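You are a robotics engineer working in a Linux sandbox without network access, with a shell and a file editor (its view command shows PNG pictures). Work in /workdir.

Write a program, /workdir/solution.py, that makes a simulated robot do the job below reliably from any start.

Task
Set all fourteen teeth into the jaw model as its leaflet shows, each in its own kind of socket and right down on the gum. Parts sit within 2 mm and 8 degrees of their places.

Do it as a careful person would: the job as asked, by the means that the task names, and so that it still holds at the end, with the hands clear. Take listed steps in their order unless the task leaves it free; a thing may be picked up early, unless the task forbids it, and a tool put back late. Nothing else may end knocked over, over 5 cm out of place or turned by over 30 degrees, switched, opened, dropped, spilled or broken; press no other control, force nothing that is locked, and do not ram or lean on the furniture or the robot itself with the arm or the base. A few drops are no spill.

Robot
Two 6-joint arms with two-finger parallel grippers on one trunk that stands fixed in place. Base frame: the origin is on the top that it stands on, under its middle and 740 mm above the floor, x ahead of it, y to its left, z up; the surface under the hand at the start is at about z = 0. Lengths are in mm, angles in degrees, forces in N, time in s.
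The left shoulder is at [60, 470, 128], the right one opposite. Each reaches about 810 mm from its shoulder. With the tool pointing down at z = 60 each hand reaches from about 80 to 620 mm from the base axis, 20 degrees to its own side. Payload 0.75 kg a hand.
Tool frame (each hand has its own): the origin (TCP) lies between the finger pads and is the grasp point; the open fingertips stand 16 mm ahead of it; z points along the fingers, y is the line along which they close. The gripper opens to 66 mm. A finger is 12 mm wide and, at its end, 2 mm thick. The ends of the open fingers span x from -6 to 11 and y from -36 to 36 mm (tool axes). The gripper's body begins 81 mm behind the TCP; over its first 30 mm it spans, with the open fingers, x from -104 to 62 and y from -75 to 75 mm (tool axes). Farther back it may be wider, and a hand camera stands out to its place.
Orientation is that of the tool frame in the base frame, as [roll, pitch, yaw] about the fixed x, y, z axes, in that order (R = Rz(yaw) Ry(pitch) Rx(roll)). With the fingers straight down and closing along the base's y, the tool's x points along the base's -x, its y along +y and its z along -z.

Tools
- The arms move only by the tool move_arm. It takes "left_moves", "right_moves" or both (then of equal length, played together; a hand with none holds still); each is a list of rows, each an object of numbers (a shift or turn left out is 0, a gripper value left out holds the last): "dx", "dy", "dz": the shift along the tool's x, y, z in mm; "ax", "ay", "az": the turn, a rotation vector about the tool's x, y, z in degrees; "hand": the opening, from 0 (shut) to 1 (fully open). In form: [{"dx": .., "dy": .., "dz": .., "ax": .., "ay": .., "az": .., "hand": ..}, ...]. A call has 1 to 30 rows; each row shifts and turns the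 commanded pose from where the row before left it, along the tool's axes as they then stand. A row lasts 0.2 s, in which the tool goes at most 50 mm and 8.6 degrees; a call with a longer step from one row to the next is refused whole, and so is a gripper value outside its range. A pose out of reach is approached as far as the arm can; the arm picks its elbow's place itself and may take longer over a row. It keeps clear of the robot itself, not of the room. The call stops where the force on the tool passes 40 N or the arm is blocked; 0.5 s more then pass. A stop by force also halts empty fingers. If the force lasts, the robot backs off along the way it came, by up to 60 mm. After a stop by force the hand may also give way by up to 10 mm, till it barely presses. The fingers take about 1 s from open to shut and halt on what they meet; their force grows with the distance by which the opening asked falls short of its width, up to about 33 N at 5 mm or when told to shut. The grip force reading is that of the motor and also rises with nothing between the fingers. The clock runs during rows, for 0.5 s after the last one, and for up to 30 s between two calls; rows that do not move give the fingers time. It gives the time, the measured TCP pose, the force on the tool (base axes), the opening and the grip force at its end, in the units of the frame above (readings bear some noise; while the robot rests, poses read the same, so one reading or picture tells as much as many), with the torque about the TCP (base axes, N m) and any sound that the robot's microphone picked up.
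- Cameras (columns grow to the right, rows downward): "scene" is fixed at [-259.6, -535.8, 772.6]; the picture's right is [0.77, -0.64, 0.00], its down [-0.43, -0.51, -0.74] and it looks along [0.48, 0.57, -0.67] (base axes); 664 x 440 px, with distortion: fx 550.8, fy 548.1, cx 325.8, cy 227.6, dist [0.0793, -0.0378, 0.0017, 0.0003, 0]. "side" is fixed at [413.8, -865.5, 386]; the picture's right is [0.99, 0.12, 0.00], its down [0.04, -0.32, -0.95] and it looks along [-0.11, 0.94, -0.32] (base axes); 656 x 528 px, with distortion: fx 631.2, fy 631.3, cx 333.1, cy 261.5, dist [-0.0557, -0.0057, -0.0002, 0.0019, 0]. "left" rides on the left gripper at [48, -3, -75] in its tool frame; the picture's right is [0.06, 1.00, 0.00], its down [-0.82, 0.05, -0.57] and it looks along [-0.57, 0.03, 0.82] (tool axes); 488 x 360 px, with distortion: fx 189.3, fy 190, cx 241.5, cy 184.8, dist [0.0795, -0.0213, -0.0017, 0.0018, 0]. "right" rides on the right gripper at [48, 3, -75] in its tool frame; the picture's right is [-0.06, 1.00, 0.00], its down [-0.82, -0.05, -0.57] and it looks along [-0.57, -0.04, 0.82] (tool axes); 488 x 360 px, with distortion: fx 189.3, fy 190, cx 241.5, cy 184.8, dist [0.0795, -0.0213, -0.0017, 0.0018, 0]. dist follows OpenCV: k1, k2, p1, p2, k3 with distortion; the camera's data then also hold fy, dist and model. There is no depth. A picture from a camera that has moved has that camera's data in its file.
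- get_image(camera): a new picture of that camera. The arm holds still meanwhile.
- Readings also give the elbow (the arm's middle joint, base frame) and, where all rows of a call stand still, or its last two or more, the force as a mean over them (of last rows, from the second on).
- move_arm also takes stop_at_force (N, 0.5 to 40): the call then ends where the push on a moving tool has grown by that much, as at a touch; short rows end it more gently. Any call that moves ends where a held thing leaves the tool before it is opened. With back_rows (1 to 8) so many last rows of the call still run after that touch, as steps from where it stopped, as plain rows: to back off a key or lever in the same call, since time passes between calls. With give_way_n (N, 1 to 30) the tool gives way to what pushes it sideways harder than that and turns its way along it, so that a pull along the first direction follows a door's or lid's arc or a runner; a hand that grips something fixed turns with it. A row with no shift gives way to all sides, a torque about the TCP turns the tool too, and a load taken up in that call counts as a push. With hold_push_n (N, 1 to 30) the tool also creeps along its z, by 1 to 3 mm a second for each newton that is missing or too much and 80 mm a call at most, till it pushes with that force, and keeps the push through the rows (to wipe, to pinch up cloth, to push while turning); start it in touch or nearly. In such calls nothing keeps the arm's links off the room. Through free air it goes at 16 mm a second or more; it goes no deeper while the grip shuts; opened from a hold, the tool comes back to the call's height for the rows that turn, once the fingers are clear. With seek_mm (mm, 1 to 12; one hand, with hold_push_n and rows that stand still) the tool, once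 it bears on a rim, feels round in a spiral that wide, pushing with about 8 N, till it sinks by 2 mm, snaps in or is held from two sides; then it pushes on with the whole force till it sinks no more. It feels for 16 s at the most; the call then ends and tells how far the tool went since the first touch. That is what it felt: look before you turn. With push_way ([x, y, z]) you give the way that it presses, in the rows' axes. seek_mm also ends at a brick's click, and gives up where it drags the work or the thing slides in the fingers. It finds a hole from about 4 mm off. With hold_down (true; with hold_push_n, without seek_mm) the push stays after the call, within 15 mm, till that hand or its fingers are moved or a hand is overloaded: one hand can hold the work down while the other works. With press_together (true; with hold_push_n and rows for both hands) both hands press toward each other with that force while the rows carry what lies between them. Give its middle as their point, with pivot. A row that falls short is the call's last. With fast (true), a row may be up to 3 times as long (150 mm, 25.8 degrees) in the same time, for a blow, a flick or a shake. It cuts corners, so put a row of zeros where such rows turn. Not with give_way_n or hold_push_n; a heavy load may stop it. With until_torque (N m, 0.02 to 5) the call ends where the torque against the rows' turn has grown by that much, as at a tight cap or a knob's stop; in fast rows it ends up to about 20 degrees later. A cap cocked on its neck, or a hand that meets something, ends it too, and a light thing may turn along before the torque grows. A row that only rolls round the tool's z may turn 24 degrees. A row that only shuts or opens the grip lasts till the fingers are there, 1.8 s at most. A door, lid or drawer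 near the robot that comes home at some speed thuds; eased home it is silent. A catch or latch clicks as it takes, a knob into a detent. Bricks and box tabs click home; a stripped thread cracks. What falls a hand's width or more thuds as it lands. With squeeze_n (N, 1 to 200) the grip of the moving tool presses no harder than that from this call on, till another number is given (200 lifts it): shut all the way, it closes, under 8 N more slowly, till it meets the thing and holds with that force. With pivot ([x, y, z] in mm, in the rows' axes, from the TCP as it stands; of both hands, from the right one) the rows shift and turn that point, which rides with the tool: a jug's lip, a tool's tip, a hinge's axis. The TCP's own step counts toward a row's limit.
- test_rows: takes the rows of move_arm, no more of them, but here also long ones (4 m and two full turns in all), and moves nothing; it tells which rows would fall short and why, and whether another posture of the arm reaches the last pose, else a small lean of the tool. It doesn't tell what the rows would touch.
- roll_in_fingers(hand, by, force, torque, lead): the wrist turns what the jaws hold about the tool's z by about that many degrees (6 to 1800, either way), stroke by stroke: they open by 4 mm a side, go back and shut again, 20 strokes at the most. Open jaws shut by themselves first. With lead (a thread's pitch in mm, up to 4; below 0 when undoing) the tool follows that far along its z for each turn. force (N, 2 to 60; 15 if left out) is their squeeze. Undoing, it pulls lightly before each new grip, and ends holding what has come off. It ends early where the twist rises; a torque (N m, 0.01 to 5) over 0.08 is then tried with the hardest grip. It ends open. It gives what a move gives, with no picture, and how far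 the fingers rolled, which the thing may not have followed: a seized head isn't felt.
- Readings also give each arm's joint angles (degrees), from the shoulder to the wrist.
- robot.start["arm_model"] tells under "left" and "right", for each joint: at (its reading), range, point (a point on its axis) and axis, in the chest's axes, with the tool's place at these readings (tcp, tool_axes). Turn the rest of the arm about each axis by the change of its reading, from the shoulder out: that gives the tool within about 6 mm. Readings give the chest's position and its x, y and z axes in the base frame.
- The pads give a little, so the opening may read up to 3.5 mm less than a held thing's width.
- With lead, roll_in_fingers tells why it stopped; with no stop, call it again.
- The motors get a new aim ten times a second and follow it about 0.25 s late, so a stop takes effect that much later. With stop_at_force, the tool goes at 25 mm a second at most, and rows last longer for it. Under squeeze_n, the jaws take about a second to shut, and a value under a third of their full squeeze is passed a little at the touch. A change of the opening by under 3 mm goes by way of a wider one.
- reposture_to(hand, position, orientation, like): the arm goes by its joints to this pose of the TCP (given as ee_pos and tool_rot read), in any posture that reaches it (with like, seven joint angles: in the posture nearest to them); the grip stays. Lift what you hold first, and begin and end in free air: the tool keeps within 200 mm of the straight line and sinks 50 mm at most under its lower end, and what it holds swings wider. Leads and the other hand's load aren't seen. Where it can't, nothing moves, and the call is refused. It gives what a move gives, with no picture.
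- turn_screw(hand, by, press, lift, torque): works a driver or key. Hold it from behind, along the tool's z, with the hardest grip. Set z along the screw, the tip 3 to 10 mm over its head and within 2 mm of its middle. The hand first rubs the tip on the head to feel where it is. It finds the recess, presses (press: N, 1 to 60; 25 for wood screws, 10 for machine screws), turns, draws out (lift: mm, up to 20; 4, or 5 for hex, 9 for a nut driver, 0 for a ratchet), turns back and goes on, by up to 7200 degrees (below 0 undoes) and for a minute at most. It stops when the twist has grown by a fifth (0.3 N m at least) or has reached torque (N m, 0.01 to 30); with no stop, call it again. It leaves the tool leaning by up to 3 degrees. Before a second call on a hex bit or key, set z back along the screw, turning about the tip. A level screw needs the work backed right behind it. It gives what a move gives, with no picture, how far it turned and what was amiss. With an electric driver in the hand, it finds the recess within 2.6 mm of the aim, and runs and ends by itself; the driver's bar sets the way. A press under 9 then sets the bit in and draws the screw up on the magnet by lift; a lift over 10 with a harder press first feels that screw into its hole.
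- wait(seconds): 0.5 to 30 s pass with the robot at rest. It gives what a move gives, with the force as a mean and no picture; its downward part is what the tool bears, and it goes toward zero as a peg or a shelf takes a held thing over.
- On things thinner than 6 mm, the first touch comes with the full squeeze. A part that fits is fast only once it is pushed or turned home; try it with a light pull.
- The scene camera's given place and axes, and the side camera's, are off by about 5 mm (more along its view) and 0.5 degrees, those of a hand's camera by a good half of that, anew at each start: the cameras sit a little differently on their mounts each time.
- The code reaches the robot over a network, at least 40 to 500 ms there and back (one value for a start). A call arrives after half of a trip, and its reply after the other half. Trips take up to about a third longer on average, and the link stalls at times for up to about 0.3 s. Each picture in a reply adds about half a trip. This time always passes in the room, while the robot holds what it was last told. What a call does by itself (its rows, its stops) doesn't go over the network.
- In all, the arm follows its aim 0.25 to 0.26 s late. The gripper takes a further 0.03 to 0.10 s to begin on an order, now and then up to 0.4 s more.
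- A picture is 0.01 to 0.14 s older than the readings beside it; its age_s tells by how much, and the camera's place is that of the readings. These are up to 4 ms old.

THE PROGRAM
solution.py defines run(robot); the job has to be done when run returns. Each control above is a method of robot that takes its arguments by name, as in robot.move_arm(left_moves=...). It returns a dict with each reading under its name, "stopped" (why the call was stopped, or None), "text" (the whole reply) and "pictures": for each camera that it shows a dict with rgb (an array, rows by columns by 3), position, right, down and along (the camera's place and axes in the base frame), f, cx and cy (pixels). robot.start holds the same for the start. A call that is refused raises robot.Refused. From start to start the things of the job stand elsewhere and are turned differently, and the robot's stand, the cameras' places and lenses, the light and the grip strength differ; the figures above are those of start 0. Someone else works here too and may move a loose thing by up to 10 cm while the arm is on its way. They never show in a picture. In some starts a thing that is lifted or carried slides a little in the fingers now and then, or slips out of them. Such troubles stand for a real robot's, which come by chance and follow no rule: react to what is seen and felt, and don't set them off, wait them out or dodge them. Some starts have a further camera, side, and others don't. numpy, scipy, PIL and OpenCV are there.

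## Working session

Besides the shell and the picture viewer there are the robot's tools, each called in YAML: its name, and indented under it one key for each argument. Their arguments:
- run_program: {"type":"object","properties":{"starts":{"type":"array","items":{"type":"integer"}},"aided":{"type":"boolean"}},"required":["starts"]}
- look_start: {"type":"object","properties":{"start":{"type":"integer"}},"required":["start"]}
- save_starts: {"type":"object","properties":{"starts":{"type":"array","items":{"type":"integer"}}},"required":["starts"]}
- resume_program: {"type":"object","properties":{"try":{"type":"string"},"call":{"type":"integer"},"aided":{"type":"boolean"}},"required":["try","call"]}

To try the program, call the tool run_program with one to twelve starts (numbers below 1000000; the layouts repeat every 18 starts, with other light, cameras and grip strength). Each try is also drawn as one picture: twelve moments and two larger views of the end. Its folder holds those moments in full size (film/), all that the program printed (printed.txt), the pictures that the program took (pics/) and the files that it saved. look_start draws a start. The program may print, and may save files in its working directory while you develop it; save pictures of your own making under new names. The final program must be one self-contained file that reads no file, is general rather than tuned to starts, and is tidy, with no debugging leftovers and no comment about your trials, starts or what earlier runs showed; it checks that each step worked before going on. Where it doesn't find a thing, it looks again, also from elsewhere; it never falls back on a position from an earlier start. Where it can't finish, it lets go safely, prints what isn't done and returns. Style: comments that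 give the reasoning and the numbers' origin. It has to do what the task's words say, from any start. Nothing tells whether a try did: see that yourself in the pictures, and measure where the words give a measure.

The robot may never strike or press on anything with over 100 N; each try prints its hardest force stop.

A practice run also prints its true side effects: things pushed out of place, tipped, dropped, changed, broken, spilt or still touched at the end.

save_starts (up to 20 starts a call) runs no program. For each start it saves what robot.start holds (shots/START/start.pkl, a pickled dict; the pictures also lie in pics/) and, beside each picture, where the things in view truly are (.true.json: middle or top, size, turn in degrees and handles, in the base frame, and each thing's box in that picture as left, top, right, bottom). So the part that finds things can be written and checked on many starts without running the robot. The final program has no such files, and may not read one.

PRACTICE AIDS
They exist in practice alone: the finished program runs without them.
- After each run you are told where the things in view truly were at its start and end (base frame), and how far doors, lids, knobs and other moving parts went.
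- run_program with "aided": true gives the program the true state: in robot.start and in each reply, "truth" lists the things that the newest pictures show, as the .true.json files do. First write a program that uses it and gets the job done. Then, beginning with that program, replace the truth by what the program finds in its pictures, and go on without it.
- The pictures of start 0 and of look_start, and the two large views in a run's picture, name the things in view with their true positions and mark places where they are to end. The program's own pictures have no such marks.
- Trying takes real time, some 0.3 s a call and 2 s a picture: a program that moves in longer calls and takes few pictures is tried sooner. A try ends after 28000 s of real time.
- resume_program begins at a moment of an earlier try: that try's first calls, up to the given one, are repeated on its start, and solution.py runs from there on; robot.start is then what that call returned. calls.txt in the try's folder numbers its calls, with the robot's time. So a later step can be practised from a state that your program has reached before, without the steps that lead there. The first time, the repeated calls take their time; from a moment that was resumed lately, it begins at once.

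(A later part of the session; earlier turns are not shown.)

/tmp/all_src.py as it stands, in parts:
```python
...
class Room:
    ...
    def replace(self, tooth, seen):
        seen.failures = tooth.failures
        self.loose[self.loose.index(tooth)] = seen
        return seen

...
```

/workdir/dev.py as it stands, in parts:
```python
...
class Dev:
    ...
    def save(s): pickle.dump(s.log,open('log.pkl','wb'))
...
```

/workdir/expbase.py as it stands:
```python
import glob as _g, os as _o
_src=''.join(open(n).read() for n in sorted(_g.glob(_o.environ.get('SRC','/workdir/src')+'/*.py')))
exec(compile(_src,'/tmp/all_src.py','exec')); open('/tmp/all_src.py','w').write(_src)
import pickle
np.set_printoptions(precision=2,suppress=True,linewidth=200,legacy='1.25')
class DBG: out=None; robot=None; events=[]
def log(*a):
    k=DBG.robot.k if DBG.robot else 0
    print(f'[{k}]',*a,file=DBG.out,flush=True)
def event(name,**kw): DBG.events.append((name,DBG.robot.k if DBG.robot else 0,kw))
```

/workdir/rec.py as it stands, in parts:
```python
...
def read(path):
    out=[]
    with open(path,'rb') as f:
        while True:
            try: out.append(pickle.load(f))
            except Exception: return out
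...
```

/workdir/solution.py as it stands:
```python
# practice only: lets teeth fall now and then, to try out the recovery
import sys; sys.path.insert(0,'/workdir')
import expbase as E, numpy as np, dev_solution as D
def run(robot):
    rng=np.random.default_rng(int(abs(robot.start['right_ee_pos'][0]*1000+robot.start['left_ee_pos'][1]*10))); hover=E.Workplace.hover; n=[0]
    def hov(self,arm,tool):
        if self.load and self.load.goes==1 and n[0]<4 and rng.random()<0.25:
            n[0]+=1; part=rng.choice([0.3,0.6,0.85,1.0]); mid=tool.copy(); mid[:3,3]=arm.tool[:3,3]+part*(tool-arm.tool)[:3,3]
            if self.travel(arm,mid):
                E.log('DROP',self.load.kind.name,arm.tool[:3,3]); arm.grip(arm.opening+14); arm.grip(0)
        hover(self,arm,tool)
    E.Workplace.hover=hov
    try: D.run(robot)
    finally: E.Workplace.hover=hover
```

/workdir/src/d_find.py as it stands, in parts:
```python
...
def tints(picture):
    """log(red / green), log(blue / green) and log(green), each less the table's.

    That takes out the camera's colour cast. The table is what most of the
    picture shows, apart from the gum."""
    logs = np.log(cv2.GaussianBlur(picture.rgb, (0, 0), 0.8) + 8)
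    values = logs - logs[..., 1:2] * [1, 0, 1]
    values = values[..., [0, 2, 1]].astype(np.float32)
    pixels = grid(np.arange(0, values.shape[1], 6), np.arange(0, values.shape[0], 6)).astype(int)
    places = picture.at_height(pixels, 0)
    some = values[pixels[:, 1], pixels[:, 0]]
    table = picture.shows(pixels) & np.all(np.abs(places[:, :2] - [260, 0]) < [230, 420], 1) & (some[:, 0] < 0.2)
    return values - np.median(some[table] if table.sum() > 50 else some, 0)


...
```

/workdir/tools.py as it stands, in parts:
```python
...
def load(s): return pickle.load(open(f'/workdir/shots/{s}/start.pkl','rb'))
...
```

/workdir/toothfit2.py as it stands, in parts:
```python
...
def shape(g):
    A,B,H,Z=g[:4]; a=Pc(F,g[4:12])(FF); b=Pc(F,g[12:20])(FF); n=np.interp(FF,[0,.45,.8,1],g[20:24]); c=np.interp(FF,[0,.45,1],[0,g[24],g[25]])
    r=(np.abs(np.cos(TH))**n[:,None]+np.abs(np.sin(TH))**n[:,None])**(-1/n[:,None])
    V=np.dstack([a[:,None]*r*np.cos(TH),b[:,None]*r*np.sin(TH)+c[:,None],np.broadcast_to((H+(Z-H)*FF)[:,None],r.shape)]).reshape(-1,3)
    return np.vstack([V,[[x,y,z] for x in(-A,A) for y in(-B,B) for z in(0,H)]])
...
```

```bash
cd /workdir; cat src/k_job.py
```

```text
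# ------------------------------------------------------------------ the job

# A tooth may stand 2 mm high. Seated ones are measured to about 1 mm at a
# slant, and to about 2 mm from where the hand is after letting go.
SEATED, SEATED_FROM_ABOVE = 1.5, 2.5


class Job(Workplace):
    def __init__(self, robot):
        super().__init__(robot)
        self.failed = []        # arm and tool pose of each attempt that did not work
        self.doubted = set()    # sockets that have to be looked at before going on
        self.pressed = []       # sockets whose tooth had to be pressed down, once for each time
        self.high = set()       # and those where that did not help
        self.waiting = None     # the tooth that was last put down to be gripped anew
        self.surveys = 0

    @contextlib.contextmanager
    def attempt(self, side, tool):
        self.failed.append((side, tool))
        yield
        self.failed.pop()

    # ---- taking a tooth

    def fetch(self, tooth, aside=False):
        """Pick a tooth up, either to set it or only to move it aside."""
        tooth.failures += 1
        tooth = self.examine(tooth)
        # With each failure the planner may cut things finer.
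        planner = Planner(self.room, tooth, self.failed, min(tooth.failures - 1, 3), endwise=tooth.failures > 2)
        for stops in (-1,) if aside else (0, 1, 2):
            cost, *plan = planner.pick(tooth.pose, stops)
            if plan:
                side, grasp = plan
                log(' plan', stops, round(cost, 1), side, 'lean', round(lean_of(tooth.pose @ grasp)))  #dbg
                with self.attempt(side, tooth.pose @ grasp):
                    return self.pick_up(self.use(side), tooth, grasp, stops)
        neighbours = [other for other in self.room.loose if other is not tooth and other.apart(tooth) < 70]
        if neighbours and tooth.failures > 1 and not aside:
            return self.fetch(min(neighbours, key=lambda other: other.apart(tooth) + 20 * other.failures), aside=True)
        raise Trouble(f"no grip fits the {tooth.kind.name} at {tooth.place.round()}")

    def pick_up(self, arm, tooth, grasp, stops):
        name, width = tooth.kind.name, tooth.kind.width(inverse(grasp))
        tool, obstacles = tooth.pose @ grasp, self.room.obstacles(skip=tooth)
        way = [solve_joints(arm.side, shifted(tool, (0, 0, z))) for z in (0, 12, 28)]
        play = next((p for p in (16, 12) if all(obstacles.gap(arm.side, q, width + p) > 0 for q in way)), PLAY)
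        arm.grip(width + play)
        self.hover(arm, tool)

        # The rehearsal ends just over the tooth, where a picture shares the errors of the grip.
        clear = max(38, tooth.top + 9 - carry(tool, FINGERTIPS)[2])
        arm.rehearse(shifted(tool, (0, 0, clear)), FINGERTIPS, 25, 1.5, learn=0.7)
        picture = arm.look()
        self.room.hide_seated(picture)
        seen = max((tooth.fitted(picture, 5, 3, (8, 6, 4, 3, 2, 2), shift)
                    for shift in grid([-6, 0, 6], [-6, 0, 6], [0])), key=lambda seen: seen.quality)
        log(' hover', round(seen.quality, 2), seen.place - tooth.place, offset(tooth.pose, seen.pose)[3:])  #dbg
        if seen.quality < 0.65:
            raise Trouble(f"the {name} is not where it was seen")
        tooth.pose = seen.pose

        tool = tooth.pose @ grasp
        tool = shifted(tool, (0, 0, max(0, 1.5 - carry(tool, hand_corners(arm.opening))[:, 2].min())))
        for _ in range(2):
            arm.follow(arm.stroke(tool, FINGERTIPS, 30), learn=0.3)
            miss = carry(arm.tool, FINGERTIPS) - carry(tool, FINGERTIPS)
            if miss[2] > 5 or np.linalg.norm(miss[:2]) < 3.5:
                break
        # Fingers that stay high have landed on something.
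        if miss[2] > 5 or np.linalg.norm(miss[:2]) > 5:
            raise Trouble(f"the fingers came down {miss.round()} mm off the {name}")
        arm.grip(0)
        log(' grip', miss, arm.opening, round(width, 1))  #dbg
        # The pads give, so a held tooth reads about 2 mm narrower than it is.
        if abs(arm.opening - (width - 2)) > 3.5:
            arm.grip(width + play)
            raise Trouble(f"the fingers missed the {name}")
        self.room.loose.remove(tooth)
        self.load = Load(tooth, arm.tool, stops)
        self.rise(arm)

    # ---- setting it

    def check_grip(self, arm):
        """Fingers that close much farther than the tooth is wide have lost it."""
        load = self.load
        if arm.reply["stopped"]:
            arm.grip(0)
        if arm.opening < 0.6 * load.kind.width(load.held):
            self.load, self.room.lost_at = None, arm.tool[:3, 3]
            if np.linalg.norm((arm.tool - self.room.jaw)[:2, 3]) < 130:
                self.doubted.update(self.room.empty_sockets(load.kind))
            raise Trouble(f"the {load.kind.name} has slipped out of the fingers")

    def see_load(self, arm):
        """Measure how the tooth sits in the fingers; returns the picture with it masked out."""
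        self.check_grip(arm)
        picture = arm.look()
        self.load.check(picture, arm.tool)
        event('inhand', side=arm.side, tool=arm.tool, camera=picture.camera, kind=self.load.kind.name, gripped=self.load.measured, held=self.load.held, clean=False, opening=arm.opening)  #dbg
        picture.hide(carry(arm.tool @ self.load.held, self.load.kind.solid))
        return picture

    def deliver(self):
        """Take the held tooth to a socket, or else to where it can be gripped anew."""
        arm, load = self.active, self.load
        self.check_grip(arm)
        self.rise(arm)
        load.goes += 1
        if not load.known:
            # Where it stood, the bare table lies behind the tooth and shows its outline best.
            if np.linalg.norm((arm.tool - load.origin)[:2, 3]) > 15:
                self.travel(arm, load.origin)
            before = load.measured  #dbg
            load.measure(arm.look(), arm.tool)
            event('inhand', side=arm.side, tool=arm.tool, camera=arm.tool @ arm.mount, kind=load.kind.name, gripped=before, held=load.held, clean=True, opening=arm.opening)  #dbg
        # A little more is allowed than when the grip was chosen, as no grip is exact.
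        planner = Planner(self.room, load.tooth, self.failed, 2 + min(load.tooth.failures - 1, 3))
        hopeful = load.stops >= 0 and load.misses < 6 and load.goes < 6
        for stops in (0, 1, 2, -1) if hopeful else (-1,):
            cost, *plan = planner.deliver(arm.side, load.held, stops)
            if plan:
                number, place = plan
                log(' deliver', stops, round(cost, 1), number, place[:3, 3])  #dbg
                target = place if number is None else self.room.jaw @ place @ pose((0, 0, -JAW.DEPTH))
                with self.attempt(arm.side, target @ inverse(load.held)):
                    return self.put_down(arm, place) if number is None else self.insert(arm, number, place)
        back = load.origin @ load.held
        return self.put_down(arm, shifted(back, (0, 0, load.tooth.bottom - carry(back, load.kind.solid)[:, 2].min())))

    def let_go(self, arm):
        """The push is taken off first, or the hand would drop as the fingers open."""
        arm.send(arm.aims_for([arm.joints]))
        opening, self.load = self.load.kind.width(self.load.held) + PLAY - 1, None
        arm.grip(opening)
        self.rise(arm)

    def put_down(self, arm, place):
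        load, tooth = self.load, Tooth(self.load.kind, place)
        self.hover(arm, place @ inverse(load.held))
        if load.goes < 8:
            picture = self.see_load(arm)
            picture.hide(carry(arm.tool @ load.held, load.kind.solid), 10)
            for other in find_teeth(picture, self.room, tooth.place, 60):
                if other.quality > 0.8 and other.apart(tooth) < 32:
                    self.room.note(other)
                    raise Trouble("the place for the tooth is taken")
        tool = place @ inverse(load.held)
        arm.rehearse(shifted(tool, (0, 0, 12)), load.foot, 25, 3, learn=0.7)
        # The table's height is known to 2 mm, so the push goes a little farther.
        arm.push(arm.stroke(tool, load.foot, 16), load.foot, 3)
        tooth.pose = arm.tool @ load.held
        tooth.oddity = 0 if tooth.upright else 2
        tooth.failures = load.tooth.failures - (load.stops != 0 and load.goes < 4)
        log(' put down', offset(place, tooth.pose), arm.force)  #dbg
        self.room.loose.append(tooth)
        self.waiting = tooth
        self.let_go(arm)

    def insert(self, arm, number, socket):
        """Tooth and socket are measured in the same picture, so that its errors cancel."""
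        load, room, jaw = self.load, self.room, self.room.jaw

        def over(height, aside=0):
            return shifted(jaw @ socket, (0, 0, height)) @ inverse(load.held) @ pose((aside, 0, 0))

        def root():
            return offset(jaw @ socket, arm.tool @ load.held)

        self.hover(arm, over(0))
        jaw = self.sight_jaw(self.see_load(arm), socket)
        arm.follow(arm.stroke(over(8), load.foot, 25), learn=0.7)
        # The chamfers take up 2 mm. Along the tool's x the camera judges least well,
        # with a bias of 0.8 mm, so after a miss the aim is moved to either side.
        for aside in (-0.8, -2.2, 0.6):
            jaw = self.sight_jaw(self.see_load(arm), socket, jaw)
            arm.rehearse(over(5, aside), load.foot, 16, 1)
            log('  rehearse', root())  #dbg
            arm.push(arm.stroke(over(0, aside), load.foot, 16), load.foot, 7)
            log('  push', root(), arm.force)  #dbg
            if -5.5 < root()[2] < -1.2:     # on the chamfers, which need more to draw the hand in
                arm.push([], load.foot, 5)
                log('  push2', root(), arm.force)  #dbg
            if root()[2] < -5.5:
                break
            log('  MISS')  #dbg
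            load.misses += 1
            arm.follow(arm.straight_up([6, 12]), row_mm=8, learn=0)
        else:
            load.known = False
            raise Trouble(f"the {load.kind.name} does not go into its socket")

        # Under load the arm bends, so it has to go about a millimetre deeper than the tooth.
        arm.push(arm.straight_up(-(JAW.DEPTH + 1 + root()[2]) * np.array([0.25, 0.5, 0.75, 1])), load.foot, 3)
        log('  home', root(), arm.force)  #dbg
        if root()[2] > 0.5 - JAW.DEPTH:
            arm.push([], load.foot, 5)
            log('  home2', root(), arm.force)  #dbg
        if root()[2] > 5 - JAW.DEPTH or np.linalg.norm(root()[:2]) > 5:
            load.known = False
            raise Trouble(f"the {load.kind.name} sticks in its socket")
        event('seated', number=number, socket=socket, mouth=jaw @ socket, held=load.held, side=arm.side, tool=arm.tool)  #dbg
        room.filled.add(number)
        self.doubted.add(number)
        self.let_go(arm)
        picture = arm.look()
        height = find_seated(picture, self.sight_jaw(picture, socket), number, room.filled)
        log('  confirm', number, height)  #dbg
        if height is not None and height < SEATED_FROM_ABOVE:
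            self.doubted.remove(number)

    def press(self, number, height):
        """Push a tooth down with the fingertips astride its top."""
        opening, obstacles = 5, self.room.obstacles(skip=number)
        top = JAW.seat(self.room.jaw, number) @ pose((0, 0, JAW.sockets[number][0].height + height))
        for tilt, side, yaw in itertools.product((0, 15, -15, 30, -30), self.sides(), (0, 180)):
            tool = top @ tool_pose((0, 0, 0), yaw, tilt) @ pose(-FINGERTIPS)
            joints = solve_joints(side, tool)
            if within(WORK_RANGE, joints) and obstacles.gap(side, joints, opening) > 0:
                arm = self.use(side)
                arm.grip(opening)
                self.hover(arm, tool)
                arm.rehearse(shifted(tool, (0, 0, 6)), FINGERTIPS, 16, 1.5, learn=0.7)
                arm.push(arm.stroke(tool, FINGERTIPS, 16), FINGERTIPS, height + 8)
                log(' press', number, height, carry(arm.tool, FINGERTIPS) - top[:3, 3], arm.force)  #dbg
                return self.rise(arm)

    def settle_doubts(self):
        """Enter what the doubted sockets show, and press down what stands high."""
        room, heights = self.room, self.inspect(self.doubted)
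        self.doubted = set()
        for number, height in heights.items():
            self.high.discard(number)
            if height > JAW.DEPTH - 4:      # no tooth, or one that has not got past the chamfers
                if number in room.filled:
                    print(f"A {JAW.sockets[number][0].name} is not in its socket.")
                    room.filled.remove(number)
                    room.lost_at = JAW.seat(room.jaw, number)[:3, 3]
                continue
            room.filled.add(number)
            if height > SEATED:
                self.high.add(number)
                if self.pressed.count(number) < 2:
                    self.doubted.add(number)
        for number in sorted(self.doubted):
            self.pressed.append(number)
            self.press(number, heights[number])

    # ---- the whole job

    def choose(self, kind):
        """A tooth that waits to be gripped anew comes first, then those far out, which one arm alone reaches."""
        teeth = sorted((tooth for tooth in self.room.loose if tooth.kind is kind), key=lambda tooth: -tooth.trust)
        return min(teeth[:len(self.room.empty_sockets(kind))], default=None, key=lambda tooth: (
            tooth.failures, tooth is not self.waiting, -abs(tooth.place[1] - self.room.jaw[1, 3])))

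    def step(self, kind):
        """Do the next thing toward filling the sockets of one kind; False if there is none."""
        room = self.room
        if self.load:
            self.deliver()
            return True
        self.rise(self.active)
        if self.doubted:
            self.settle_doubts()
        elif room.lost_at is not None:
            point, room.lost_at = room.lost_at, None
            self.search(point)
        elif tooth := self.choose(kind):
            log('==', kind.name, tooth.place, 't', self.active.reply['time_s'])  #dbg
            self.fetch(tooth)
        elif room.empty_sockets(kind) and self.surveys < 6:
            self.surveys += 1
            self.doubted.update(room.empty_sockets(kind))
            self.settle_doubts()
            if room.empty_sockets(kind):
                self.survey(vary=100)
        else:
            return False
        return True

    def fill(self, kind):
        """If all goes well, a tooth takes two to six steps."""
        for _ in range(10 + 12 * len(self.room.empty_sockets(kind))):
            try:
                if not self.step(kind):
                    return
            except Trouble as trouble:
                print(f"Trying again: {trouble}.")

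    def insist(self, action, tries):
        for _ in range(tries):
            try:
                action()
                return True
            except Trouble as trouble:
                print(f"Trying again: {trouble}.")
        return False

    def clear_away(self):
        if self.load:
            self.load.stops = -1
            self.deliver()
        self.park(self.active)

    def work(self):
        if self.insist(self.prepare, 4):
            for _ in range(3):
                for kind in KINDS:
                    self.fill(kind)
                # A last look at every socket: later work may have disturbed earlier.
                self.doubted = set(range(len(JAW.sockets)))
                self.fill(KINDS[-1])
                if len(self.room.filled) == len(JAW.sockets):
                    break
        self.insist(self.clear_away, 10)
        wanting = [f"a {kind.name} {'stands too high' if number in self.room.filled else 'is not set'}"
                   for number, (kind, _) in enumerate(JAW.sockets)
                   if number in self.high or number not in self.room.filled]
        print(f"Not done: {', '.join(wanting)}." if wanting else "All fourteen teeth are set.")


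def run(robot):
    Job(robot).work()
```

```bash
cd /workdir; cat > build.py <<'EOF'
import glob,re,sys
src=''.join(open(n).read() for n in sorted(glob.glob('/workdir/src/*.py')))
lines=[l for l in src.split('\n') if not l.rstrip().endswith('#dbg')]
out='\n'.join(lines).rstrip('\n')+'\n'
assert 'log(' not in out.replace('np.log(','').replace('log(red','').replace('log(blue','').replace('log(green',''), 'log left'
assert 'event(' not in out
compile(out,'solution.py','exec')
open(sys.argv[1] if len(sys.argv)>1 else '/workdir/solution.py','w').write(out)
print(len(out.split('\n')),'lines; longest',max(map(len,out.split('\n'))))
EOF
python build.py; python -c "import solution" && echo ok; python -m pyflakes solution.py 2>&1 | head
```

```text
1975 lines; longest 120
ok
python3.13: No module named pyflakes
```

run_program:
  starts: [100,101,103]

```text
start 100: the program ran to its end; ended at 140 s after 114 calls; force stops 0; side effects: none; picture: runs/018_start100/film.png
truly, at the start (base frame, mm): jaw model base middle [305.0, 16.0, 19.0], turned -96.0 degrees; incisor tooth middle [460.0, -40.0, 7.0], turned 99.0 degrees; incisor tooth middle [166.0, -247.0, 23.0], turned -73.0 degrees; canine tooth middle [268.0, -285.0, 25.0], turned -8.0 degrees; premolar tooth middle [282.0, 339.0, 21.0], turned -34.0 degrees; premolar tooth middle [442.0, 345.0, 21.0], turned 71.0 degrees; molar tooth middle [452.0, 218.0, 21.0], turned 113.0 degrees; molar tooth middle [336.0, 341.0, 21.0], turned 44.0 degrees; incisor tooth middle [164.0, 107.0, 23.0], turned -124.0 degrees; incisor tooth middle [447.0, 268.0, 23.0], turned 74.0 degrees; canine tooth middle [123.0, -22.0, 25.0], turned 47.0 degrees; premolar tooth middle [102.0, -200.0, 21.0], turned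 44.0 degrees; premolar tooth middle [467.0, 148.0, 21.0], turned 41.0 degrees; molar tooth middle [451.0, -94.0, 13.0], turned -159.0 degrees; molar tooth middle [463.0, 40.0, 21.0], turned 12.0 degrees; tooth rack middle [361.0, -179.0, 11.0], turned -83.0 degrees
truly, at the end (base frame, mm): jaw model base middle [305.0, 16.0, 19.0], turned -96.0 degrees; incisor tooth middle [460.0, -40.0, 7.0], turned 99.0 degrees; incisor tooth middle [166.0, -247.0, 23.0], turned -73.0 degrees; canine tooth middle [268.0, -285.0, 25.0], turned -8.0 degrees; premolar tooth middle [282.0, 339.0, 21.0], turned -34.0 degrees; premolar tooth middle [442.0, 345.0, 21.0], turned 71.0 degrees; molar tooth middle [452.0, 218.0, 21.0], turned 113.0 degrees; molar tooth middle [336.0, 341.0, 21.0], turned 44.0 degrees; incisor tooth middle [164.0, 107.0, 23.0], turned -124.0 degrees; incisor tooth middle [447.0, 268.0, 23.0], turned 74.0 degrees; canine tooth middle [123.0, -22.0, 25.0], turned 47.0 degrees; premolar tooth middle [102.0, -200.0, 21.0], turned 44.0 degrees; premolar tooth middle [467.0, 148.0, 21.0], turned 41.0 degrees; molar tooth middle [451.0, -94.0, 13.0], turned -159.0 degrees; molar tooth middle [463.0, 40.0, 21.0], turned 12.0 degrees; cooling fan middle [245.0, -405.0, 30.0], turned 0.0 degrees
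Trying again: the left camera hardly sees the jaw.
Trying again: the left camera hardly sees the jaw.
Trying again: the left camera hardly sees the jaw.
Trying again: the left camera hardly sees the jaw.
Not done: a incisor is not set, a incisor is not set, a incisor is not set, a incisor is not set, a canine is not set, a canine is not set, a premolar is not set, a premolar is not set, a premolar is not set, a premolar is not set, a molar is not set, a molar is not set, a molar is not set, a molar is not set.

start 101: the program ran to its end; ended at 897 s after 452 calls; force stops 0; side effects: none; picture: runs/018_start101/film.png
truly, at the start (base frame, mm): jaw model base middle [273.0, 4.0, 19.0], turned -88.0 degrees; incisor tooth middle [145.0, -112.0, 23.0], turned -101.0 degrees; incisor tooth middle [114.0, -31.0, 23.0], turned -63.0 degrees; canine tooth middle [457.0, -144.0, 25.0], turned 39.0 degrees; premolar tooth middle [211.0, 345.0, 21.0], turned 178.0 degrees; premolar tooth middle [582.0, 240.0, 21.0], turned -22.0 degrees; molar tooth middle [433.0, -28.0, 21.0], turned 157.0 degrees; molar tooth middle [67.0, 127.0, 21.0], turned -152.0 degrees; incisor tooth middle [281.0, -276.0, 23.0], turned -41.0 degrees; incisor tooth middle [172.0, 148.0, 23.0], turned 81.0 degrees; canine tooth middle [477.0, 43.0, 25.0], turned 152.0 degrees; premolar tooth middle [232.0, -307.0, 21.0], turned 62.0 degrees; premolar tooth middle [451.0, 131.0, 21.0], turned -21.0 degrees; molar tooth middle [171.0, -279.0, 21.0], turned -69.0 degrees; molar tooth middle [379.0, 338.0, 21.0], turned -55.0 degrees; tooth rack middle [310.0, 210.0, 11.0], turned -90.0 degrees
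truly, at the end (base frame, mm): jaw model base middle [273.0, 4.0, 19.0], turned -88.0 degrees; incisor tooth middle [217.0, -23.0, 42.0], turned 123.0 degrees; incisor tooth middle [215.0, 28.0, 42.0], turned -117.0 degrees; canine tooth middle [226.0, 43.0, 44.0], turned 47.0 degrees; premolar tooth middle [262.0, 68.0, 40.0], turned 25.0 degrees; premolar tooth middle [242.0, 57.0, 40.0], turned -145.0 degrees; molar tooth middle [324.0, -69.0, 40.0], turned -1.0 degrees; molar tooth middle [318.0, 82.0, 40.0], turned -176.0 degrees; incisor tooth middle [210.0, -7.0, 42.0], turned -77.0 degrees; incisor tooth middle [210.0, 10.0, 42.0], turned -99.0 degrees; canine tooth middle [230.0, -38.0, 44.0], turned 138.0 degrees; premolar tooth middle [247.0, -50.0, 40.0], turned -29.0 degrees; premolar tooth middle [267.0, -60.0, 40.0], turned -21.0 degrees; molar tooth middle [293.0, -66.0, 40.0], turned -11.0 degrees; molar tooth middle [287.0, 76.0, 40.0], turned 15.0 degrees; cooling fan middle [245.0, -405.0, 30.0], turned 0.0 degrees
All fourteen teeth are set.

start 103: the program ran to its end; ended at 843 s after 463 calls; force stops 0; side effects: none; picture: runs/018_start103/film.png
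truly, at the start (base frame, mm): jaw model base middle [304.0, 5.0, 19.0], turned -87.0 degrees; incisor tooth middle [418.0, -274.0, 23.0], turned 57.0 degrees; incisor tooth middle [165.0, -47.0, 23.0], turned 112.0 degrees; canine tooth middle [443.0, 28.0, 25.0], turned -90.0 degrees; premolar tooth middle [442.0, 151.0, 21.0], turned 165.0 degrees; premolar tooth middle [474.0, -22.0, 21.0], turned -108.0 degrees; molar tooth middle [146.0, 116.0, 21.0], turned -173.0 degrees; molar tooth middle [57.0, 105.0, 21.0], turned -115.0 degrees; incisor tooth middle [182.0, -211.0, 23.0], turned 8.0 degrees; incisor tooth middle [442.0, 85.0, 23.0], turned -164.0 degrees; canine tooth middle [123.0, -27.0, 25.0], turned 136.0 degrees; premolar tooth middle [146.0, -256.0, 21.0], turned 104.0 degrees; premolar tooth middle [346.0, 304.0, 21.0], turned 131.0 degrees; molar tooth middle [104.0, -156.0, 21.0], turned -100.0 degrees; molar tooth middle [153.0, 52.0, 21.0], turned 64.0 degrees; tooth rack middle [310.0, -190.0, 11.0], turned -90.0 degrees
truly, at the end (base frame, mm): jaw model base middle [304.0, 5.0, 19.0], turned -87.0 degrees; incisor tooth middle [242.0, -7.0, 42.0], turned -76.0 degrees; incisor tooth middle [249.0, -23.0, 42.0], turned 123.0 degrees; canine tooth middle [261.0, -38.0, 44.0], turned -42.0 degrees; premolar tooth middle [292.0, 68.0, 40.0], turned -155.0 degrees; premolar tooth middle [299.0, -59.0, 40.0], turned -21.0 degrees; molar tooth middle [349.0, 83.0, 40.0], turned 5.0 degrees; molar tooth middle [317.0, 77.0, 40.0], turned -165.0 degrees; incisor tooth middle [246.0, 28.0, 42.0], turned -116.0 degrees; incisor tooth middle [241.0, 11.0, 42.0], turned -98.0 degrees; canine tooth middle [257.0, 44.0, 44.0], turned 48.0 degrees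; premolar tooth middle [279.0, -50.0, 40.0], turned 150.0 degrees; premolar tooth middle [274.0, 57.0, 40.0], turned -146.0 degrees; molar tooth middle [325.0, -66.0, 40.0], turned -10.0 degrees; molar tooth middle [356.0, -68.0, 40.0], turned 0.0 degrees; cooling fan middle [245.0, -405.0, 30.0], turned 0.0 degrees
All fourteen teeth are set.
```

```bash
cd /workdir; ls runs/018_start100 runs/018_start100/pics | head -120; head -40 runs/018_start100/calls.txt
```

```text
runs/018_start100:
calls.txt
film
film.png
pics
printed.txt
solution.py

runs/018_start100/pics:
000_left.json
000_left.png
000_right.json
000_right.png
000_scene.json
000_scene.png
000_side.json
000_side.png
002_left.json
002_left.png
005_right.json
005_right.png
006_scene.json
006_scene.png
008_left.json
008_left.png
011_left.json
011_left.png
013_left.json
013_left.png
015_left.json
015_left.png
018_left.json
018_left.png
020_left.json
020_left.png
022_left.json
022_left.png
025_left.json
025_left.png
027_left.json
027_left.png
029_left.json
029_left.png
032_left.json
032_left.png
034_left.json
034_left.png
037_left.json
037_left.png
038_right.json
038_right.png
039_scene.json
039_scene.png
041_left.json
041_left.png
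044_left.json
044_left.png
046_left.json
046_left.png
048_left.json
048_left.png
051_left.json
051_left.png
053_left.json
053_left.png
055_left.json
055_left.png
058_left.json
058_left.png
060_left.json
060_left.png
063_left.json
063_left.png
065_left.json
065_left.png
068_left.json
068_left.png
070_left.json
070_left.png
071_right.json
071_right.png
072_scene.json
072_scene.png
074_left.json
074_left.png
077_left.json
077_left.png
079_left.json
079_left.png
081_left.json
081_left.png
084_left.json
084_left.png
086_left.json
086_left.png
089_left.json
089_left.png
091_left.json
091_left.png
094_left.json
094_left.png
096_left.json
096_left.png
098_left.json
098_left.png
101_left.json
101_left.png
104_left.json
104_left.png
105_right.json
105_right.png
106_scene.json
106_scene.png
108_left.json
108_left.png
111_left.json
111_left.png
113_left.json
113_left.png
115_left.json
1 2.4 s move_arm
2 2.5 s get_image
3 6.1 s move_arm
4 6.2 s get_image
5 6.2 s get_image
6 10.1 s move_arm
7 10.1 s get_image
8 11.5 s move_arm
9 11.5 s get_image
10 14.5 s move_arm
11 14.5 s get_image
12 15.9 s move_arm
13 15.9 s get_image
14 17.9 s move_arm
15 18.0 s get_image
16 20.3 s move_arm
17 20.4 s get_image
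18 22.6 s move_arm
19 22.7 s get_image
20 24.2 s move_arm
21 24.3 s get_image
22 26.7 s move_arm
23 26.7 s get_image
24 28.3 s move_arm
25 28.3 s get_image
26 29.6 s move_arm
27 29.6 s get_image
28 31.2 s move_arm
29 31.2 s get_image
30 35.4 s move_arm
31 35.4 s get_image
32 35.5 s get_image
33 35.6 s get_image
34 39.9 s move_arm
35 40.0 s get_image
36 41.5 s move_arm
37 41.6 s get_image
38 43.4 s move_arm
39 43.4 s get_image
40 45.6 s move_arm
```

View /workdir/runs/018_start100/film.png

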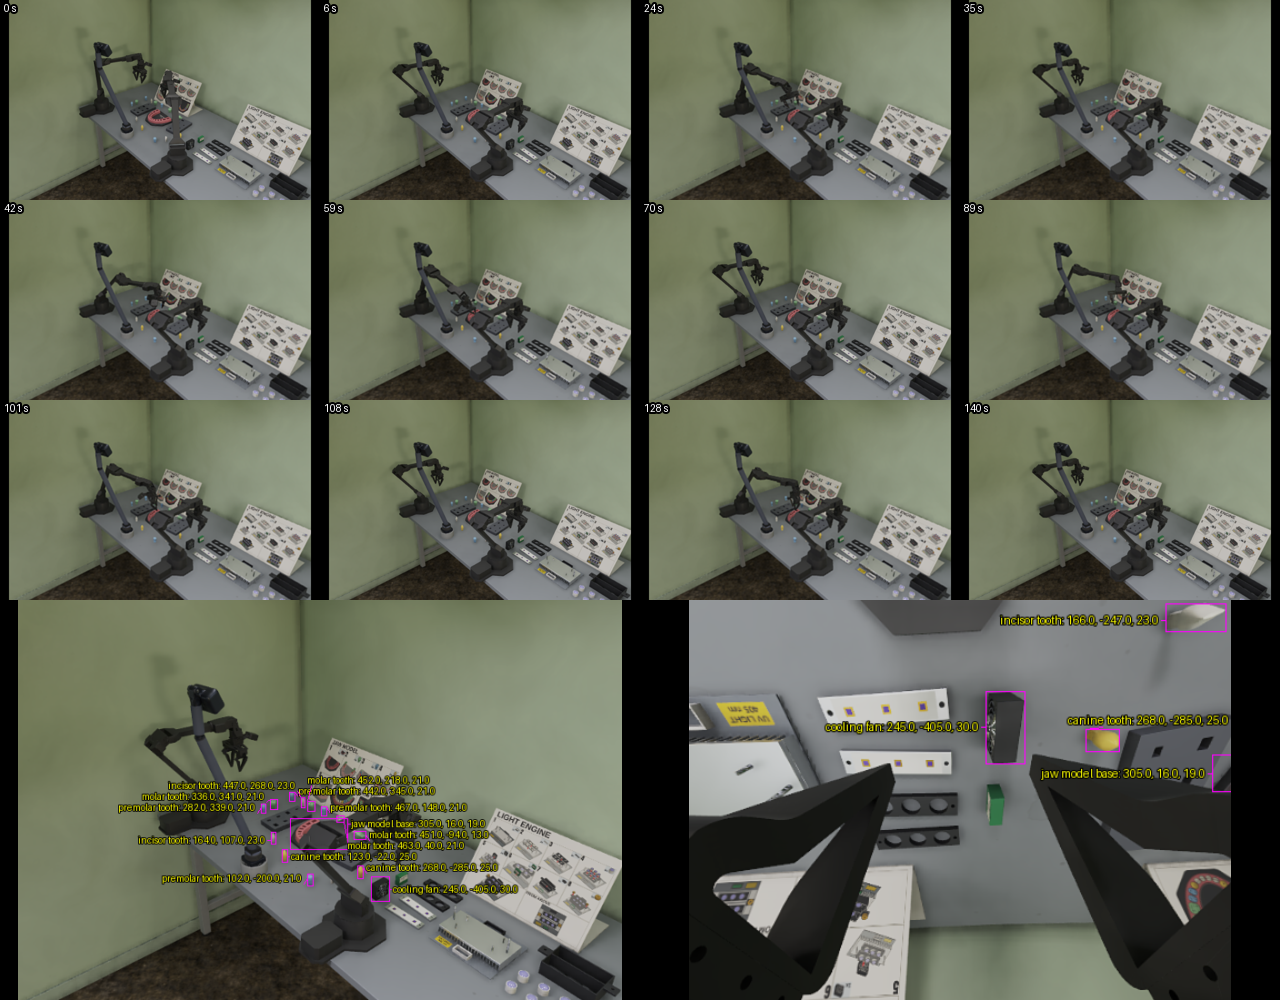

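```bash
cd /workdir; python - <<'EOF'
from PIL import Image
import glob
d='runs/018_start100/pics/'
W=Image.new('RGB',(1328,440+2*245))
W.paste(Image.open(d+'000_scene.png'),(0,0)); W.paste(Image.open(d+'006_scene.png'),(664,0))
for i,n in enumerate(['008','011','013','015','018','020','022','025']):
    W.paste(Image.open(d+n+'_left.png').resize((332,245)),(332*(i%4),440+245*(i//4)))
W.save('v/s100.png')
EOF
cat runs/018_start100/pics/006_scene.json | head -c 600; echo; ls shots | head -50
```

```text
{"position": [-891.9, -1422.7, 1186.2], "right": [0.7723, -0.6353, 0.0], "down": [-0.3121, -0.3794, -0.871], "along": [0.5533, 0.6727, -0.4913], "f": 600.4, "cx": 325.8, "cy": 227.6, "fy": 597.5, "dist": [0.0793, -0.0378, 0.0017, 0.0003, 0], "model": "radial", "age_s": 0.099}
0
1
10
11
12
13
14
15
16
17
2
3
4
5
6
7
8
9
```

View /workdir/v/s100.png

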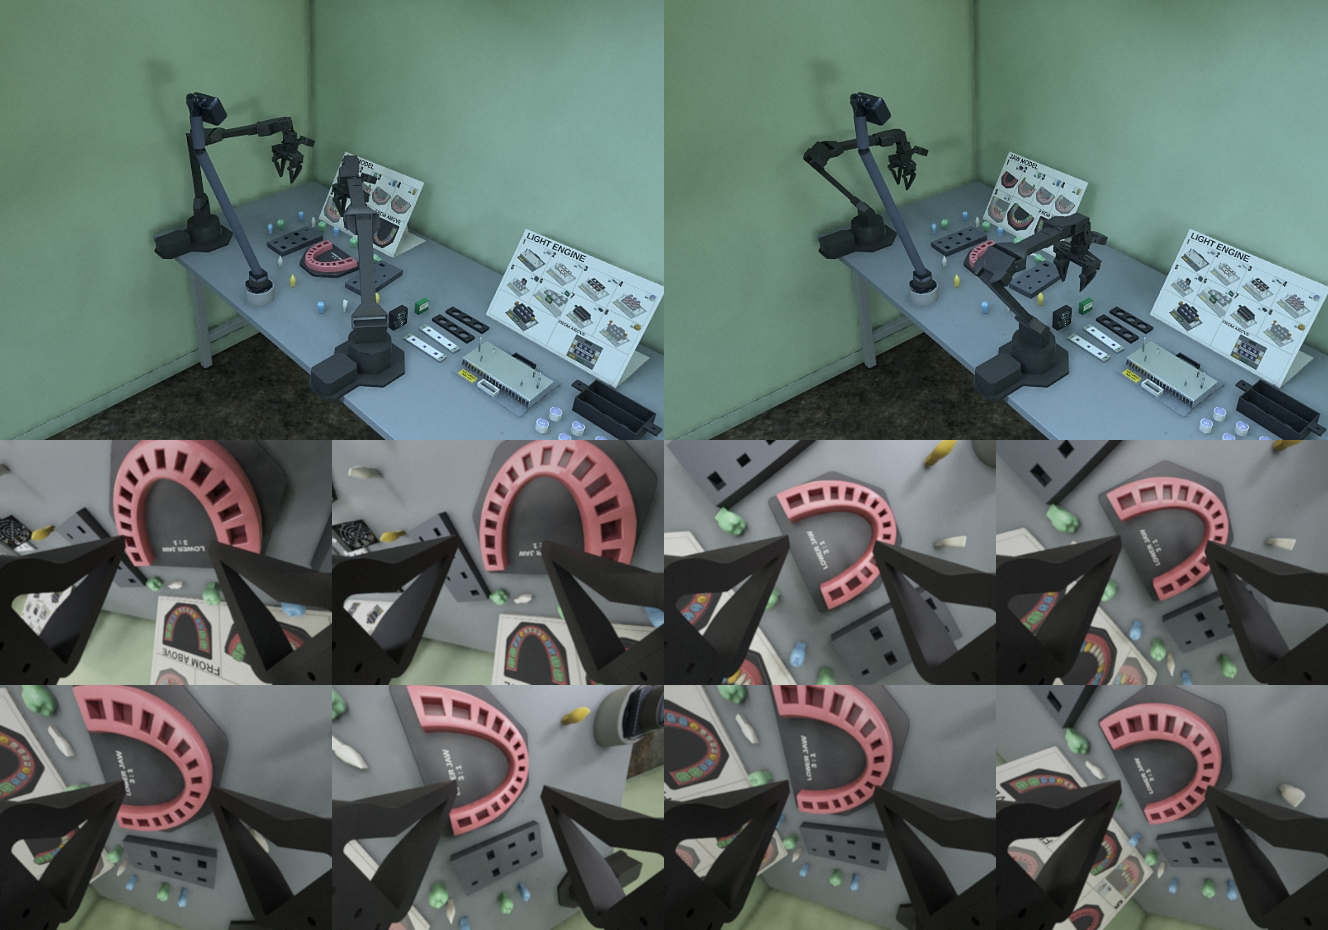

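save_starts:
  starts: [100,200,201,202,203,204,205,206,207,208,209,210,211,212,213,214,215,216,217,218]

```text
shots/100: start.pkl, pics/000_scene.true.json, pics/000_right.true.json, pics/000_left.true.json, pics/000_side.true.json
shots/200: start.pkl, pics/000_scene.true.json, pics/000_right.true.json, pics/000_left.true.json, pics/000_side.true.json
shots/201: start.pkl, pics/000_scene.true.json, pics/000_right.true.json, pics/000_left.true.json, pics/000_side.true.json
shots/202: start.pkl, pics/000_scene.true.json, pics/000_right.true.json, pics/000_left.true.json, pics/000_side.true.json
shots/203: start.pkl, pics/000_scene.true.json, pics/000_right.true.json, pics/000_left.true.json, pics/000_side.true.json
shots/204: start.pkl, pics/000_scene.true.json, pics/000_right.true.json, pics/000_left.true.json, pics/000_side.true.json
shots/205: start.pkl, pics/000_scene.true.json, pics/000_right.true.json, pics/000_left.true.json, pics/000_side.true.json
shots/206: start.pkl, pics/000_scene.true.json, pics/000_right.true.json, pics/000_left.true.json, pics/000_side.true.json
shots/207: start.pkl, pics/000_scene.true.json, pics/000_right.true.json, pics/000_left.true.json, pics/000_side.true.json
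shots/208: start.pkl, pics/000_scene.true.json, pics/000_right.true.json, pics/000_left.true.json, pics/000_side.true.json
shots/209: start.pkl, pics/000_scene.true.json, pics/000_right.true.json, pics/000_left.true.json, pics/000_side.true.json
shots/210: start.pkl, pics/000_scene.true.json, pics/000_right.true.json, pics/000_left.true.json, pics/000_side.true.json
shots/211: start.pkl, pics/000_scene.true.json, pics/000_right.true.json, pics/000_left.true.json, pics/000_side.true.json
shots/212: start.pkl, pics/000_scene.true.json, pics/000_right.true.json, pics/000_left.true.json, pics/000_side.true.json
shots/213: start.pkl, pics/000_scene.true.json, pics/000_right.true.json, pics/000_left.true.json, pics/000_side.true.json
shots/214: start.pkl, pics/000_scene.true.json, pics/000_right.true.json, pics/000_left.true.json, pics/000_side.true.json
shots/215: start.pkl, pics/000_scene.true.json, pics/000_right.true.json, pics/000_left.true.json, pics/000_side.true.json
shots/216: start.pkl, pics/000_scene.true.json, pics/000_right.true.json, pics/000_left.true.json, pics/000_side.true.json
shots/217: start.pkl, pics/000_scene.true.json, pics/000_right.true.json, pics/000_left.true.json, pics/000_side.true.json
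shots/218: start.pkl, pics/000_scene.true.json, pics/000_right.true.json, pics/000_left.true.json, pics/000_side.true.json
```

save_starts:
  starts: [5001,5002,5003,5004,5005,5006,5007,5008,5009,5010,70011,70012,70013,70014,70015,70016,70017,70018,900019,900020]

```text
shots/5001: start.pkl, pics/000_scene.true.json, pics/000_right.true.json, pics/000_left.true.json, pics/000_side.true.json
shots/5002: start.pkl, pics/000_scene.true.json, pics/000_right.true.json, pics/000_left.true.json, pics/000_side.true.json
shots/5003: start.pkl, pics/000_scene.true.json, pics/000_right.true.json, pics/000_left.true.json, pics/000_side.true.json
shots/5004: start.pkl, pics/000_scene.true.json, pics/000_right.true.json, pics/000_left.true.json, pics/000_side.true.json
shots/5005: start.pkl, pics/000_scene.true.json, pics/000_right.true.json, pics/000_left.true.json, pics/000_side.true.json
shots/5006: start.pkl, pics/000_scene.true.json, pics/000_right.true.json, pics/000_left.true.json, pics/000_side.true.json
shots/5007: start.pkl, pics/000_scene.true.json, pics/000_right.true.json, pics/000_left.true.json, pics/000_side.true.json
shots/5008: start.pkl, pics/000_scene.true.json, pics/000_right.true.json, pics/000_left.true.json, pics/000_side.true.json
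shots/5009: start.pkl, pics/000_scene.true.json, pics/000_right.true.json, pics/000_left.true.json, pics/000_side.true.json
shots/5010: start.pkl, pics/000_scene.true.json, pics/000_right.true.json, pics/000_left.true.json, pics/000_side.true.json
shots/70011: start.pkl, pics/000_scene.true.json, pics/000_right.true.json, pics/000_left.true.json, pics/000_side.true.json
shots/70012: start.pkl, pics/000_scene.true.json, pics/000_right.true.json, pics/000_left.true.json, pics/000_side.true.json
shots/70013: start.pkl, pics/000_scene.true.json, pics/000_right.true.json, pics/000_left.true.json, pics/000_side.true.json
shots/70014: start.pkl, pics/000_scene.true.json, pics/000_right.true.json, pics/000_left.true.json, pics/000_side.true.json
shots/70015: start.pkl, pics/000_scene.true.json, pics/000_right.true.json, pics/000_left.true.json, pics/000_side.true.json
shots/70016: start.pkl, pics/000_scene.true.json, pics/000_right.true.json, pics/000_left.true.json, pics/000_side.true.json
shots/70017: start.pkl, pics/000_scene.true.json, pics/000_right.true.json, pics/000_left.true.json, pics/000_side.true.json
shots/70018: start.pkl, pics/000_scene.true.json, pics/000_right.true.json, pics/000_left.true.json, pics/000_side.true.json
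shots/900019: start.pkl, pics/000_scene.true.json, pics/000_right.true.json, pics/000_left.true.json, pics/000_side.true.json
shots/900020: start.pkl, pics/000_scene.true.json, pics/000_right.true.json, pics/000_left.true.json, pics/000_side.true.json
```

```bash
cd /workdir; cat > st.py <<'EOF'
import pickle,glob,os,numpy as np,json
np.set_printoptions(precision=1,suppress=True,linewidth=220,legacy='1.25')
for k in sorted(int(os.path.basename(d)) for d in glob.glob('shots/*')):
    s=pickle.load(open(f'shots/{k}/start.pkl','rb')); p=s['pictures']
    from scipy.spatial.transform import Rotation as R
    def loc(side):
        T=R.from_euler('xyz',s[side+'_tool_rot'],degrees=True).as_matrix()
        return T.T@(np.array(p[side]['position'])-s[side+'_ee_pos']), T.T@np.array(p[side]['along'])
    print(k,k%18,'sc',np.round(p['scene']['position']).astype(int),int(p['scene']['f']),'R',np.round(s['right_ee_pos']).astype(int),'L',np.round(s['left_ee_pos']).astype(int),'cam',np.round(loc('right')[0]).astype(int),round(loc('right')[1][0],2),int(p['right']['f']),p['right']['rgb'].shape[:2],np.round(s['chest position']).astype(int))
EOF
python st.py
```

```text
0 0 sc [-260 -536  773] 550 R [289   5 217] L [306 286 316] cam [ 48   3 -76] -0.57 189 (360, 488) [  0   0 128]
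1 1 sc [-172  455  787] 528 R [288 -11 217] L [297 294 340] cam [ 47   3 -76] -0.57 189 (360, 488) [  0   0 128]
2 2 sc [-73 425 943] 513 R [ 396 -470  204] L [354 414 265] cam [ 48   3 -76] -0.57 189 (360, 488) [  0   0 128]
3 3 sc [-160  402  870] 475 R [ 326 -133  217] L [307 174 244] cam [ 47   3 -76] -0.57 189 (360, 488) [  0   0 128]
4 4 sc [ 419 -692  625] 534 R [ 317 -155  218] L [327 132 242] cam [ 48   3 -76] -0.57 189 (360, 488) [  0   0 128]
5 5 sc [ -93 -541  911] 573 R [ 395 -470  203] L [278 313 327] cam [ 48   3 -76] -0.57 189 (360, 488) [  0   0 128]
6 6 sc [ 380 -664  655] 475 R [285 -44 241] L [279 218 324] cam [ 48   3 -76] -0.57 189 (360, 488) [  0   0 128]
7 7 sc [ 21 576 847] 561 R [289  -8 217] L [365 396 243] cam [ 48   3 -76] -0.57 189 (360, 488) [  0   0 128]
8 8 sc [ 512 -687  658] 565 R [288 -10 216] L [301 291 316] cam [ 48   3 -76] -0.57 189 (360, 488) [  0   0 128]
9 9 sc [ 542 -423  878] 498 R [ 333 -114  217] L [303 182 244] cam [ 47   3 -76] -0.57 189 (360, 488) [  0   0 128]
10 10 sc [ 561 -971  797] 600 R [344 -80 217] L [353 223 218] cam [ 48   3 -76] -0.57 189 (360, 488) [  0   0 128]
11 11 sc [ 426 -633  742] 540 R [ 338 -100  217] L [323 141 218] cam [ 48   3 -76] -0.57 189 (360, 488) [  0   0 128]
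12 12 sc [-207  423  922] 422 R [ 395 -469  204] L [280 402 303] cam [ 48   3 -76] -0.57 189 (360, 488) [  0   0 128]
13 13 sc [-86 478 910] 600 R [348 -59 216] L [431 405 249] cam [ 48   3 -76] -0.57 189 (360, 488) [  0   0 128]
14 14 sc [ 489 -510  810] 478 R [288  -3 217] L [308 333 328] cam [ 48   3 -76] -0.57 189 (360, 488) [  0   0 128]
15 15 sc [ 577 -638  664] 513 R [288 -18 216] L [377 309 266] cam [ 48   3 -76] -0.57 189 (360, 488) [  0   0 128]
16 16 sc [-276 -772 1060] 600 R [344 -78 218] L [293 198 263] cam [ 49   3 -75] -0.57 189 (360, 488) [  0   0 128]
17 17 sc [-114  514  901] 489 R [ 396 -470  249] L [311 369 255] cam [ 48   3 -76] -0.57 189 (360, 488) [  0   0 128]
100 10 sc [ -892 -1423  1186] 600 R [349 -53 216] L [285 210 293] cam [ 48   3 -76] -0.58 189 (360, 488) [  0   0 128]
200 2 sc [ -42 -585  875] 595 R [ 396 -470  204] L [281 381 350] cam [ 48   3 -76] -0.57 189 (360, 488) [  0   0 128]
201 3 sc [-320 -509  618] 600 R [342 -86 217] L [313 164 262] cam [ 47   3 -76] -0.57 189 (360, 488) [  0   0 128]
202 4 sc [ 389 -710  609] 600 R [ 322 -144  218] L [333 114 218] cam [ 48   3 -76] -0.57 189 (360, 488) [  0   0 128]
203 5 sc [ 562 -568  743] 443 R [288 -20 216] L [348 284 285] cam [ 47   3 -76] -0.57 189 (360, 488) [  0   0 128]
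204 6 sc [ 620 -571  678] 528 R [349 -53 216] L [361 266 218] cam [ 47   3 -76] -0.57 189 (360, 488) [  0   0 128]
205 7 sc [   3 -790  974] 600 R [288 -20 216] L [309 340 268] cam [ 48   3 -76] -0.57 189 (360, 488) [  0   0 128]
206 8 sc [-256 -535  770] 560 R [349 -50 217] L [420 386 244] cam [ 47   3 -76] -0.57 189 (360, 488) [  0   0 128]
207 9 sc [ 485 -709  608] 553 R [341 -87 217] L [289 204 272] cam [ 48   3 -75] -0.57 189 (360, 488) [  0   0 128]
208 10 sc [ 588 -448  824] 564 R [347 -64 216] L [334 253 276] cam [ 48   3 -76] -0.57 189 (360, 488) [  0   0 128]
209 11 sc [-141  483  807] 560 R [ 336 -107  217] L [325 136 217] cam [ 48   3 -76] -0.58 189 (360, 488) [  0   0 128]
210 12 sc [-225  390  937] 428 R [ 396 -469  204] L [304 326 247] cam [ 48   3 -76] -0.57 189 (360, 488) [  0   0 128]
211 13 sc [-240  459  762] 600 R [289 -11 216] L [433 319 218] cam [ 48   3 -76] -0.57 189 (360, 488) [  0   0 128]
212 14 sc [ 394 -512  841] 466 R [288   6 218] L [322 305 332] cam [ 48   3 -76] -0.57 189 (360, 488) [  0   0 128]
213 15 sc [  501 -1026   795] 600 R [288 -19 216] L [294 198 306] cam [ 48   3 -76] -0.58 189 (360, 488) [  0   0 128]
214 16 sc [  96 -690  752] 529 R [352 -30 219] L [442 366 220] cam [ 48   2 -76] -0.57 189 (360, 488) [  0   0 128]
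215 17 sc [-346 -644  747] 593 R [ 397 -470  283] L [389 376 289] cam [ 47   3 -76] -0.57 189 (360, 488) [  0   0 128]
216 0 sc [ 518 -682  692] 472 R [288  -8 217] L [313 314 326] cam [ 48   3 -76] -0.57 189 (360, 488) [  0   0 128]
217 1 sc [-63 427 884] 514 R [287 -31 259] L [396 365 261] cam [ 48   3 -76] -0.57 189 (360, 488) [  0   0 128]
218 2 sc [ -85 -563  898] 591 R [ 396 -470  204] L [345 481 261] cam [ 48   3 -76] -0.57 189 (360, 488) [  0   0 128]
5001 15 sc [-383 -938 1396] 600 R [352 -28 216] L [311 280 325] cam [ 47   3 -76] -0.57 189 (360, 488) [  0   0 128]
5002 16 sc [-178 -383  926] 533 R [351 -39 217] L [277 220 303] cam [ 48   3 -76] -0.58 189 (360, 488) [  0   0 128]
5003 17 sc [-344 -596  788] 586 R [ 396 -470  266] L [341 282 271] cam [ 48   3 -75] -0.57 189 (360, 488) [  0   0 128]
5004 0 sc [-188  474  926] 476 R [ 396 -470  203] L [346 447 321] cam [ 48   3 -76] -0.57 189 (360, 488) [  0   0 128]
5005 1 sc [ 440 -735  602] 533 R [288 -18 217] L [283 212 285] cam [ 48   3 -76] -0.57 189 (360, 488) [  0   0 128]
5006 2 sc [-198 -511 1150] 600 R [288   8 216] L [314 455 239] cam [ 48   3 -76] -0.57 189 (360, 488) [  0   0 128]
5007 3 sc [  534 -1150  1214] 600 R [341 -88 217] L [356 217 218] cam [ 48   3 -76] -0.57 189 (360, 488) [  0   0 128]
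5008 4 sc [-283 -458  718] 578 R [ 330 -124  218] L [321 146 218] cam [ 48   3 -76] -0.57 189 (360, 488) [  0   0 128]
5009 5 sc [-109  428  913] 543 R [289 -14 216] L [316 275 314] cam [ 48   3 -76] -0.57 189 (360, 488) [  0   0 128]
5010 6 sc [ 584 -454  813] 501 R [346 -68 216] L [343 238 218] cam [ 47   3 -76] -0.57 189 (360, 488) [  0   0 128]
70011 9 sc [  343 -1056   759] 600 R [349 -53 216] L [308 174 248] cam [ 48   3 -76] -0.57 189 (360, 488) [  0   0 128]
70012 10 sc [-384 -758 1431] 600 R [347 -65 216] L [330 256 261] cam [ 48   3 -76] -0.57 189 (360, 488) [  0   0 128]
70013 11 sc [ 626 -488  795] 535 R [ 337 -102  240] L [304 180 286] cam [ 48   3 -76] -0.57 189 (360, 488) [  0   0 128]
70014 12 sc [-280 -535  864] 561 R [ 396 -469  204] L [391 435 298] cam [ 48   3 -76] -0.57 189 (360, 488) [  0   0 128]
70015 13 sc [ 541 -956  808] 600 R [288 -18 216] L [341 300 260] cam [ 48   3 -76] -0.57 189 (360, 488) [  0   0 128]
70016 14 sc [ -373 -1103  1385] 600 R [ 395 -470  203] L [363 322 271] cam [ 47   3 -76] -0.57 189 (360, 488) [  0   0 128]
70017 15 sc [-128  437  909] 541 R [288 -17 217] L [330 318 310] cam [ 48   3 -76] -0.57 189 (360, 488) [  0   0 128]
70018 16 sc [-187 -629 1208] 600 R [351 -39 217] L [336 248 262] cam [ 48   3 -76] -0.57 189 (360, 488) [  0   0 128]
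900019 1 sc [-173  451  789] 528 R [289 -10 217] L [308 282 321] cam [ 48   3 -76] -0.57 189 (360, 488) [  0   0 128]
900020 2 sc [-115 -721 1225] 600 R [ 396 -470  204] L [316 488 256] cam [ 48   3 -76] -0.57 189 (360, 488) [  0   0 128]
```

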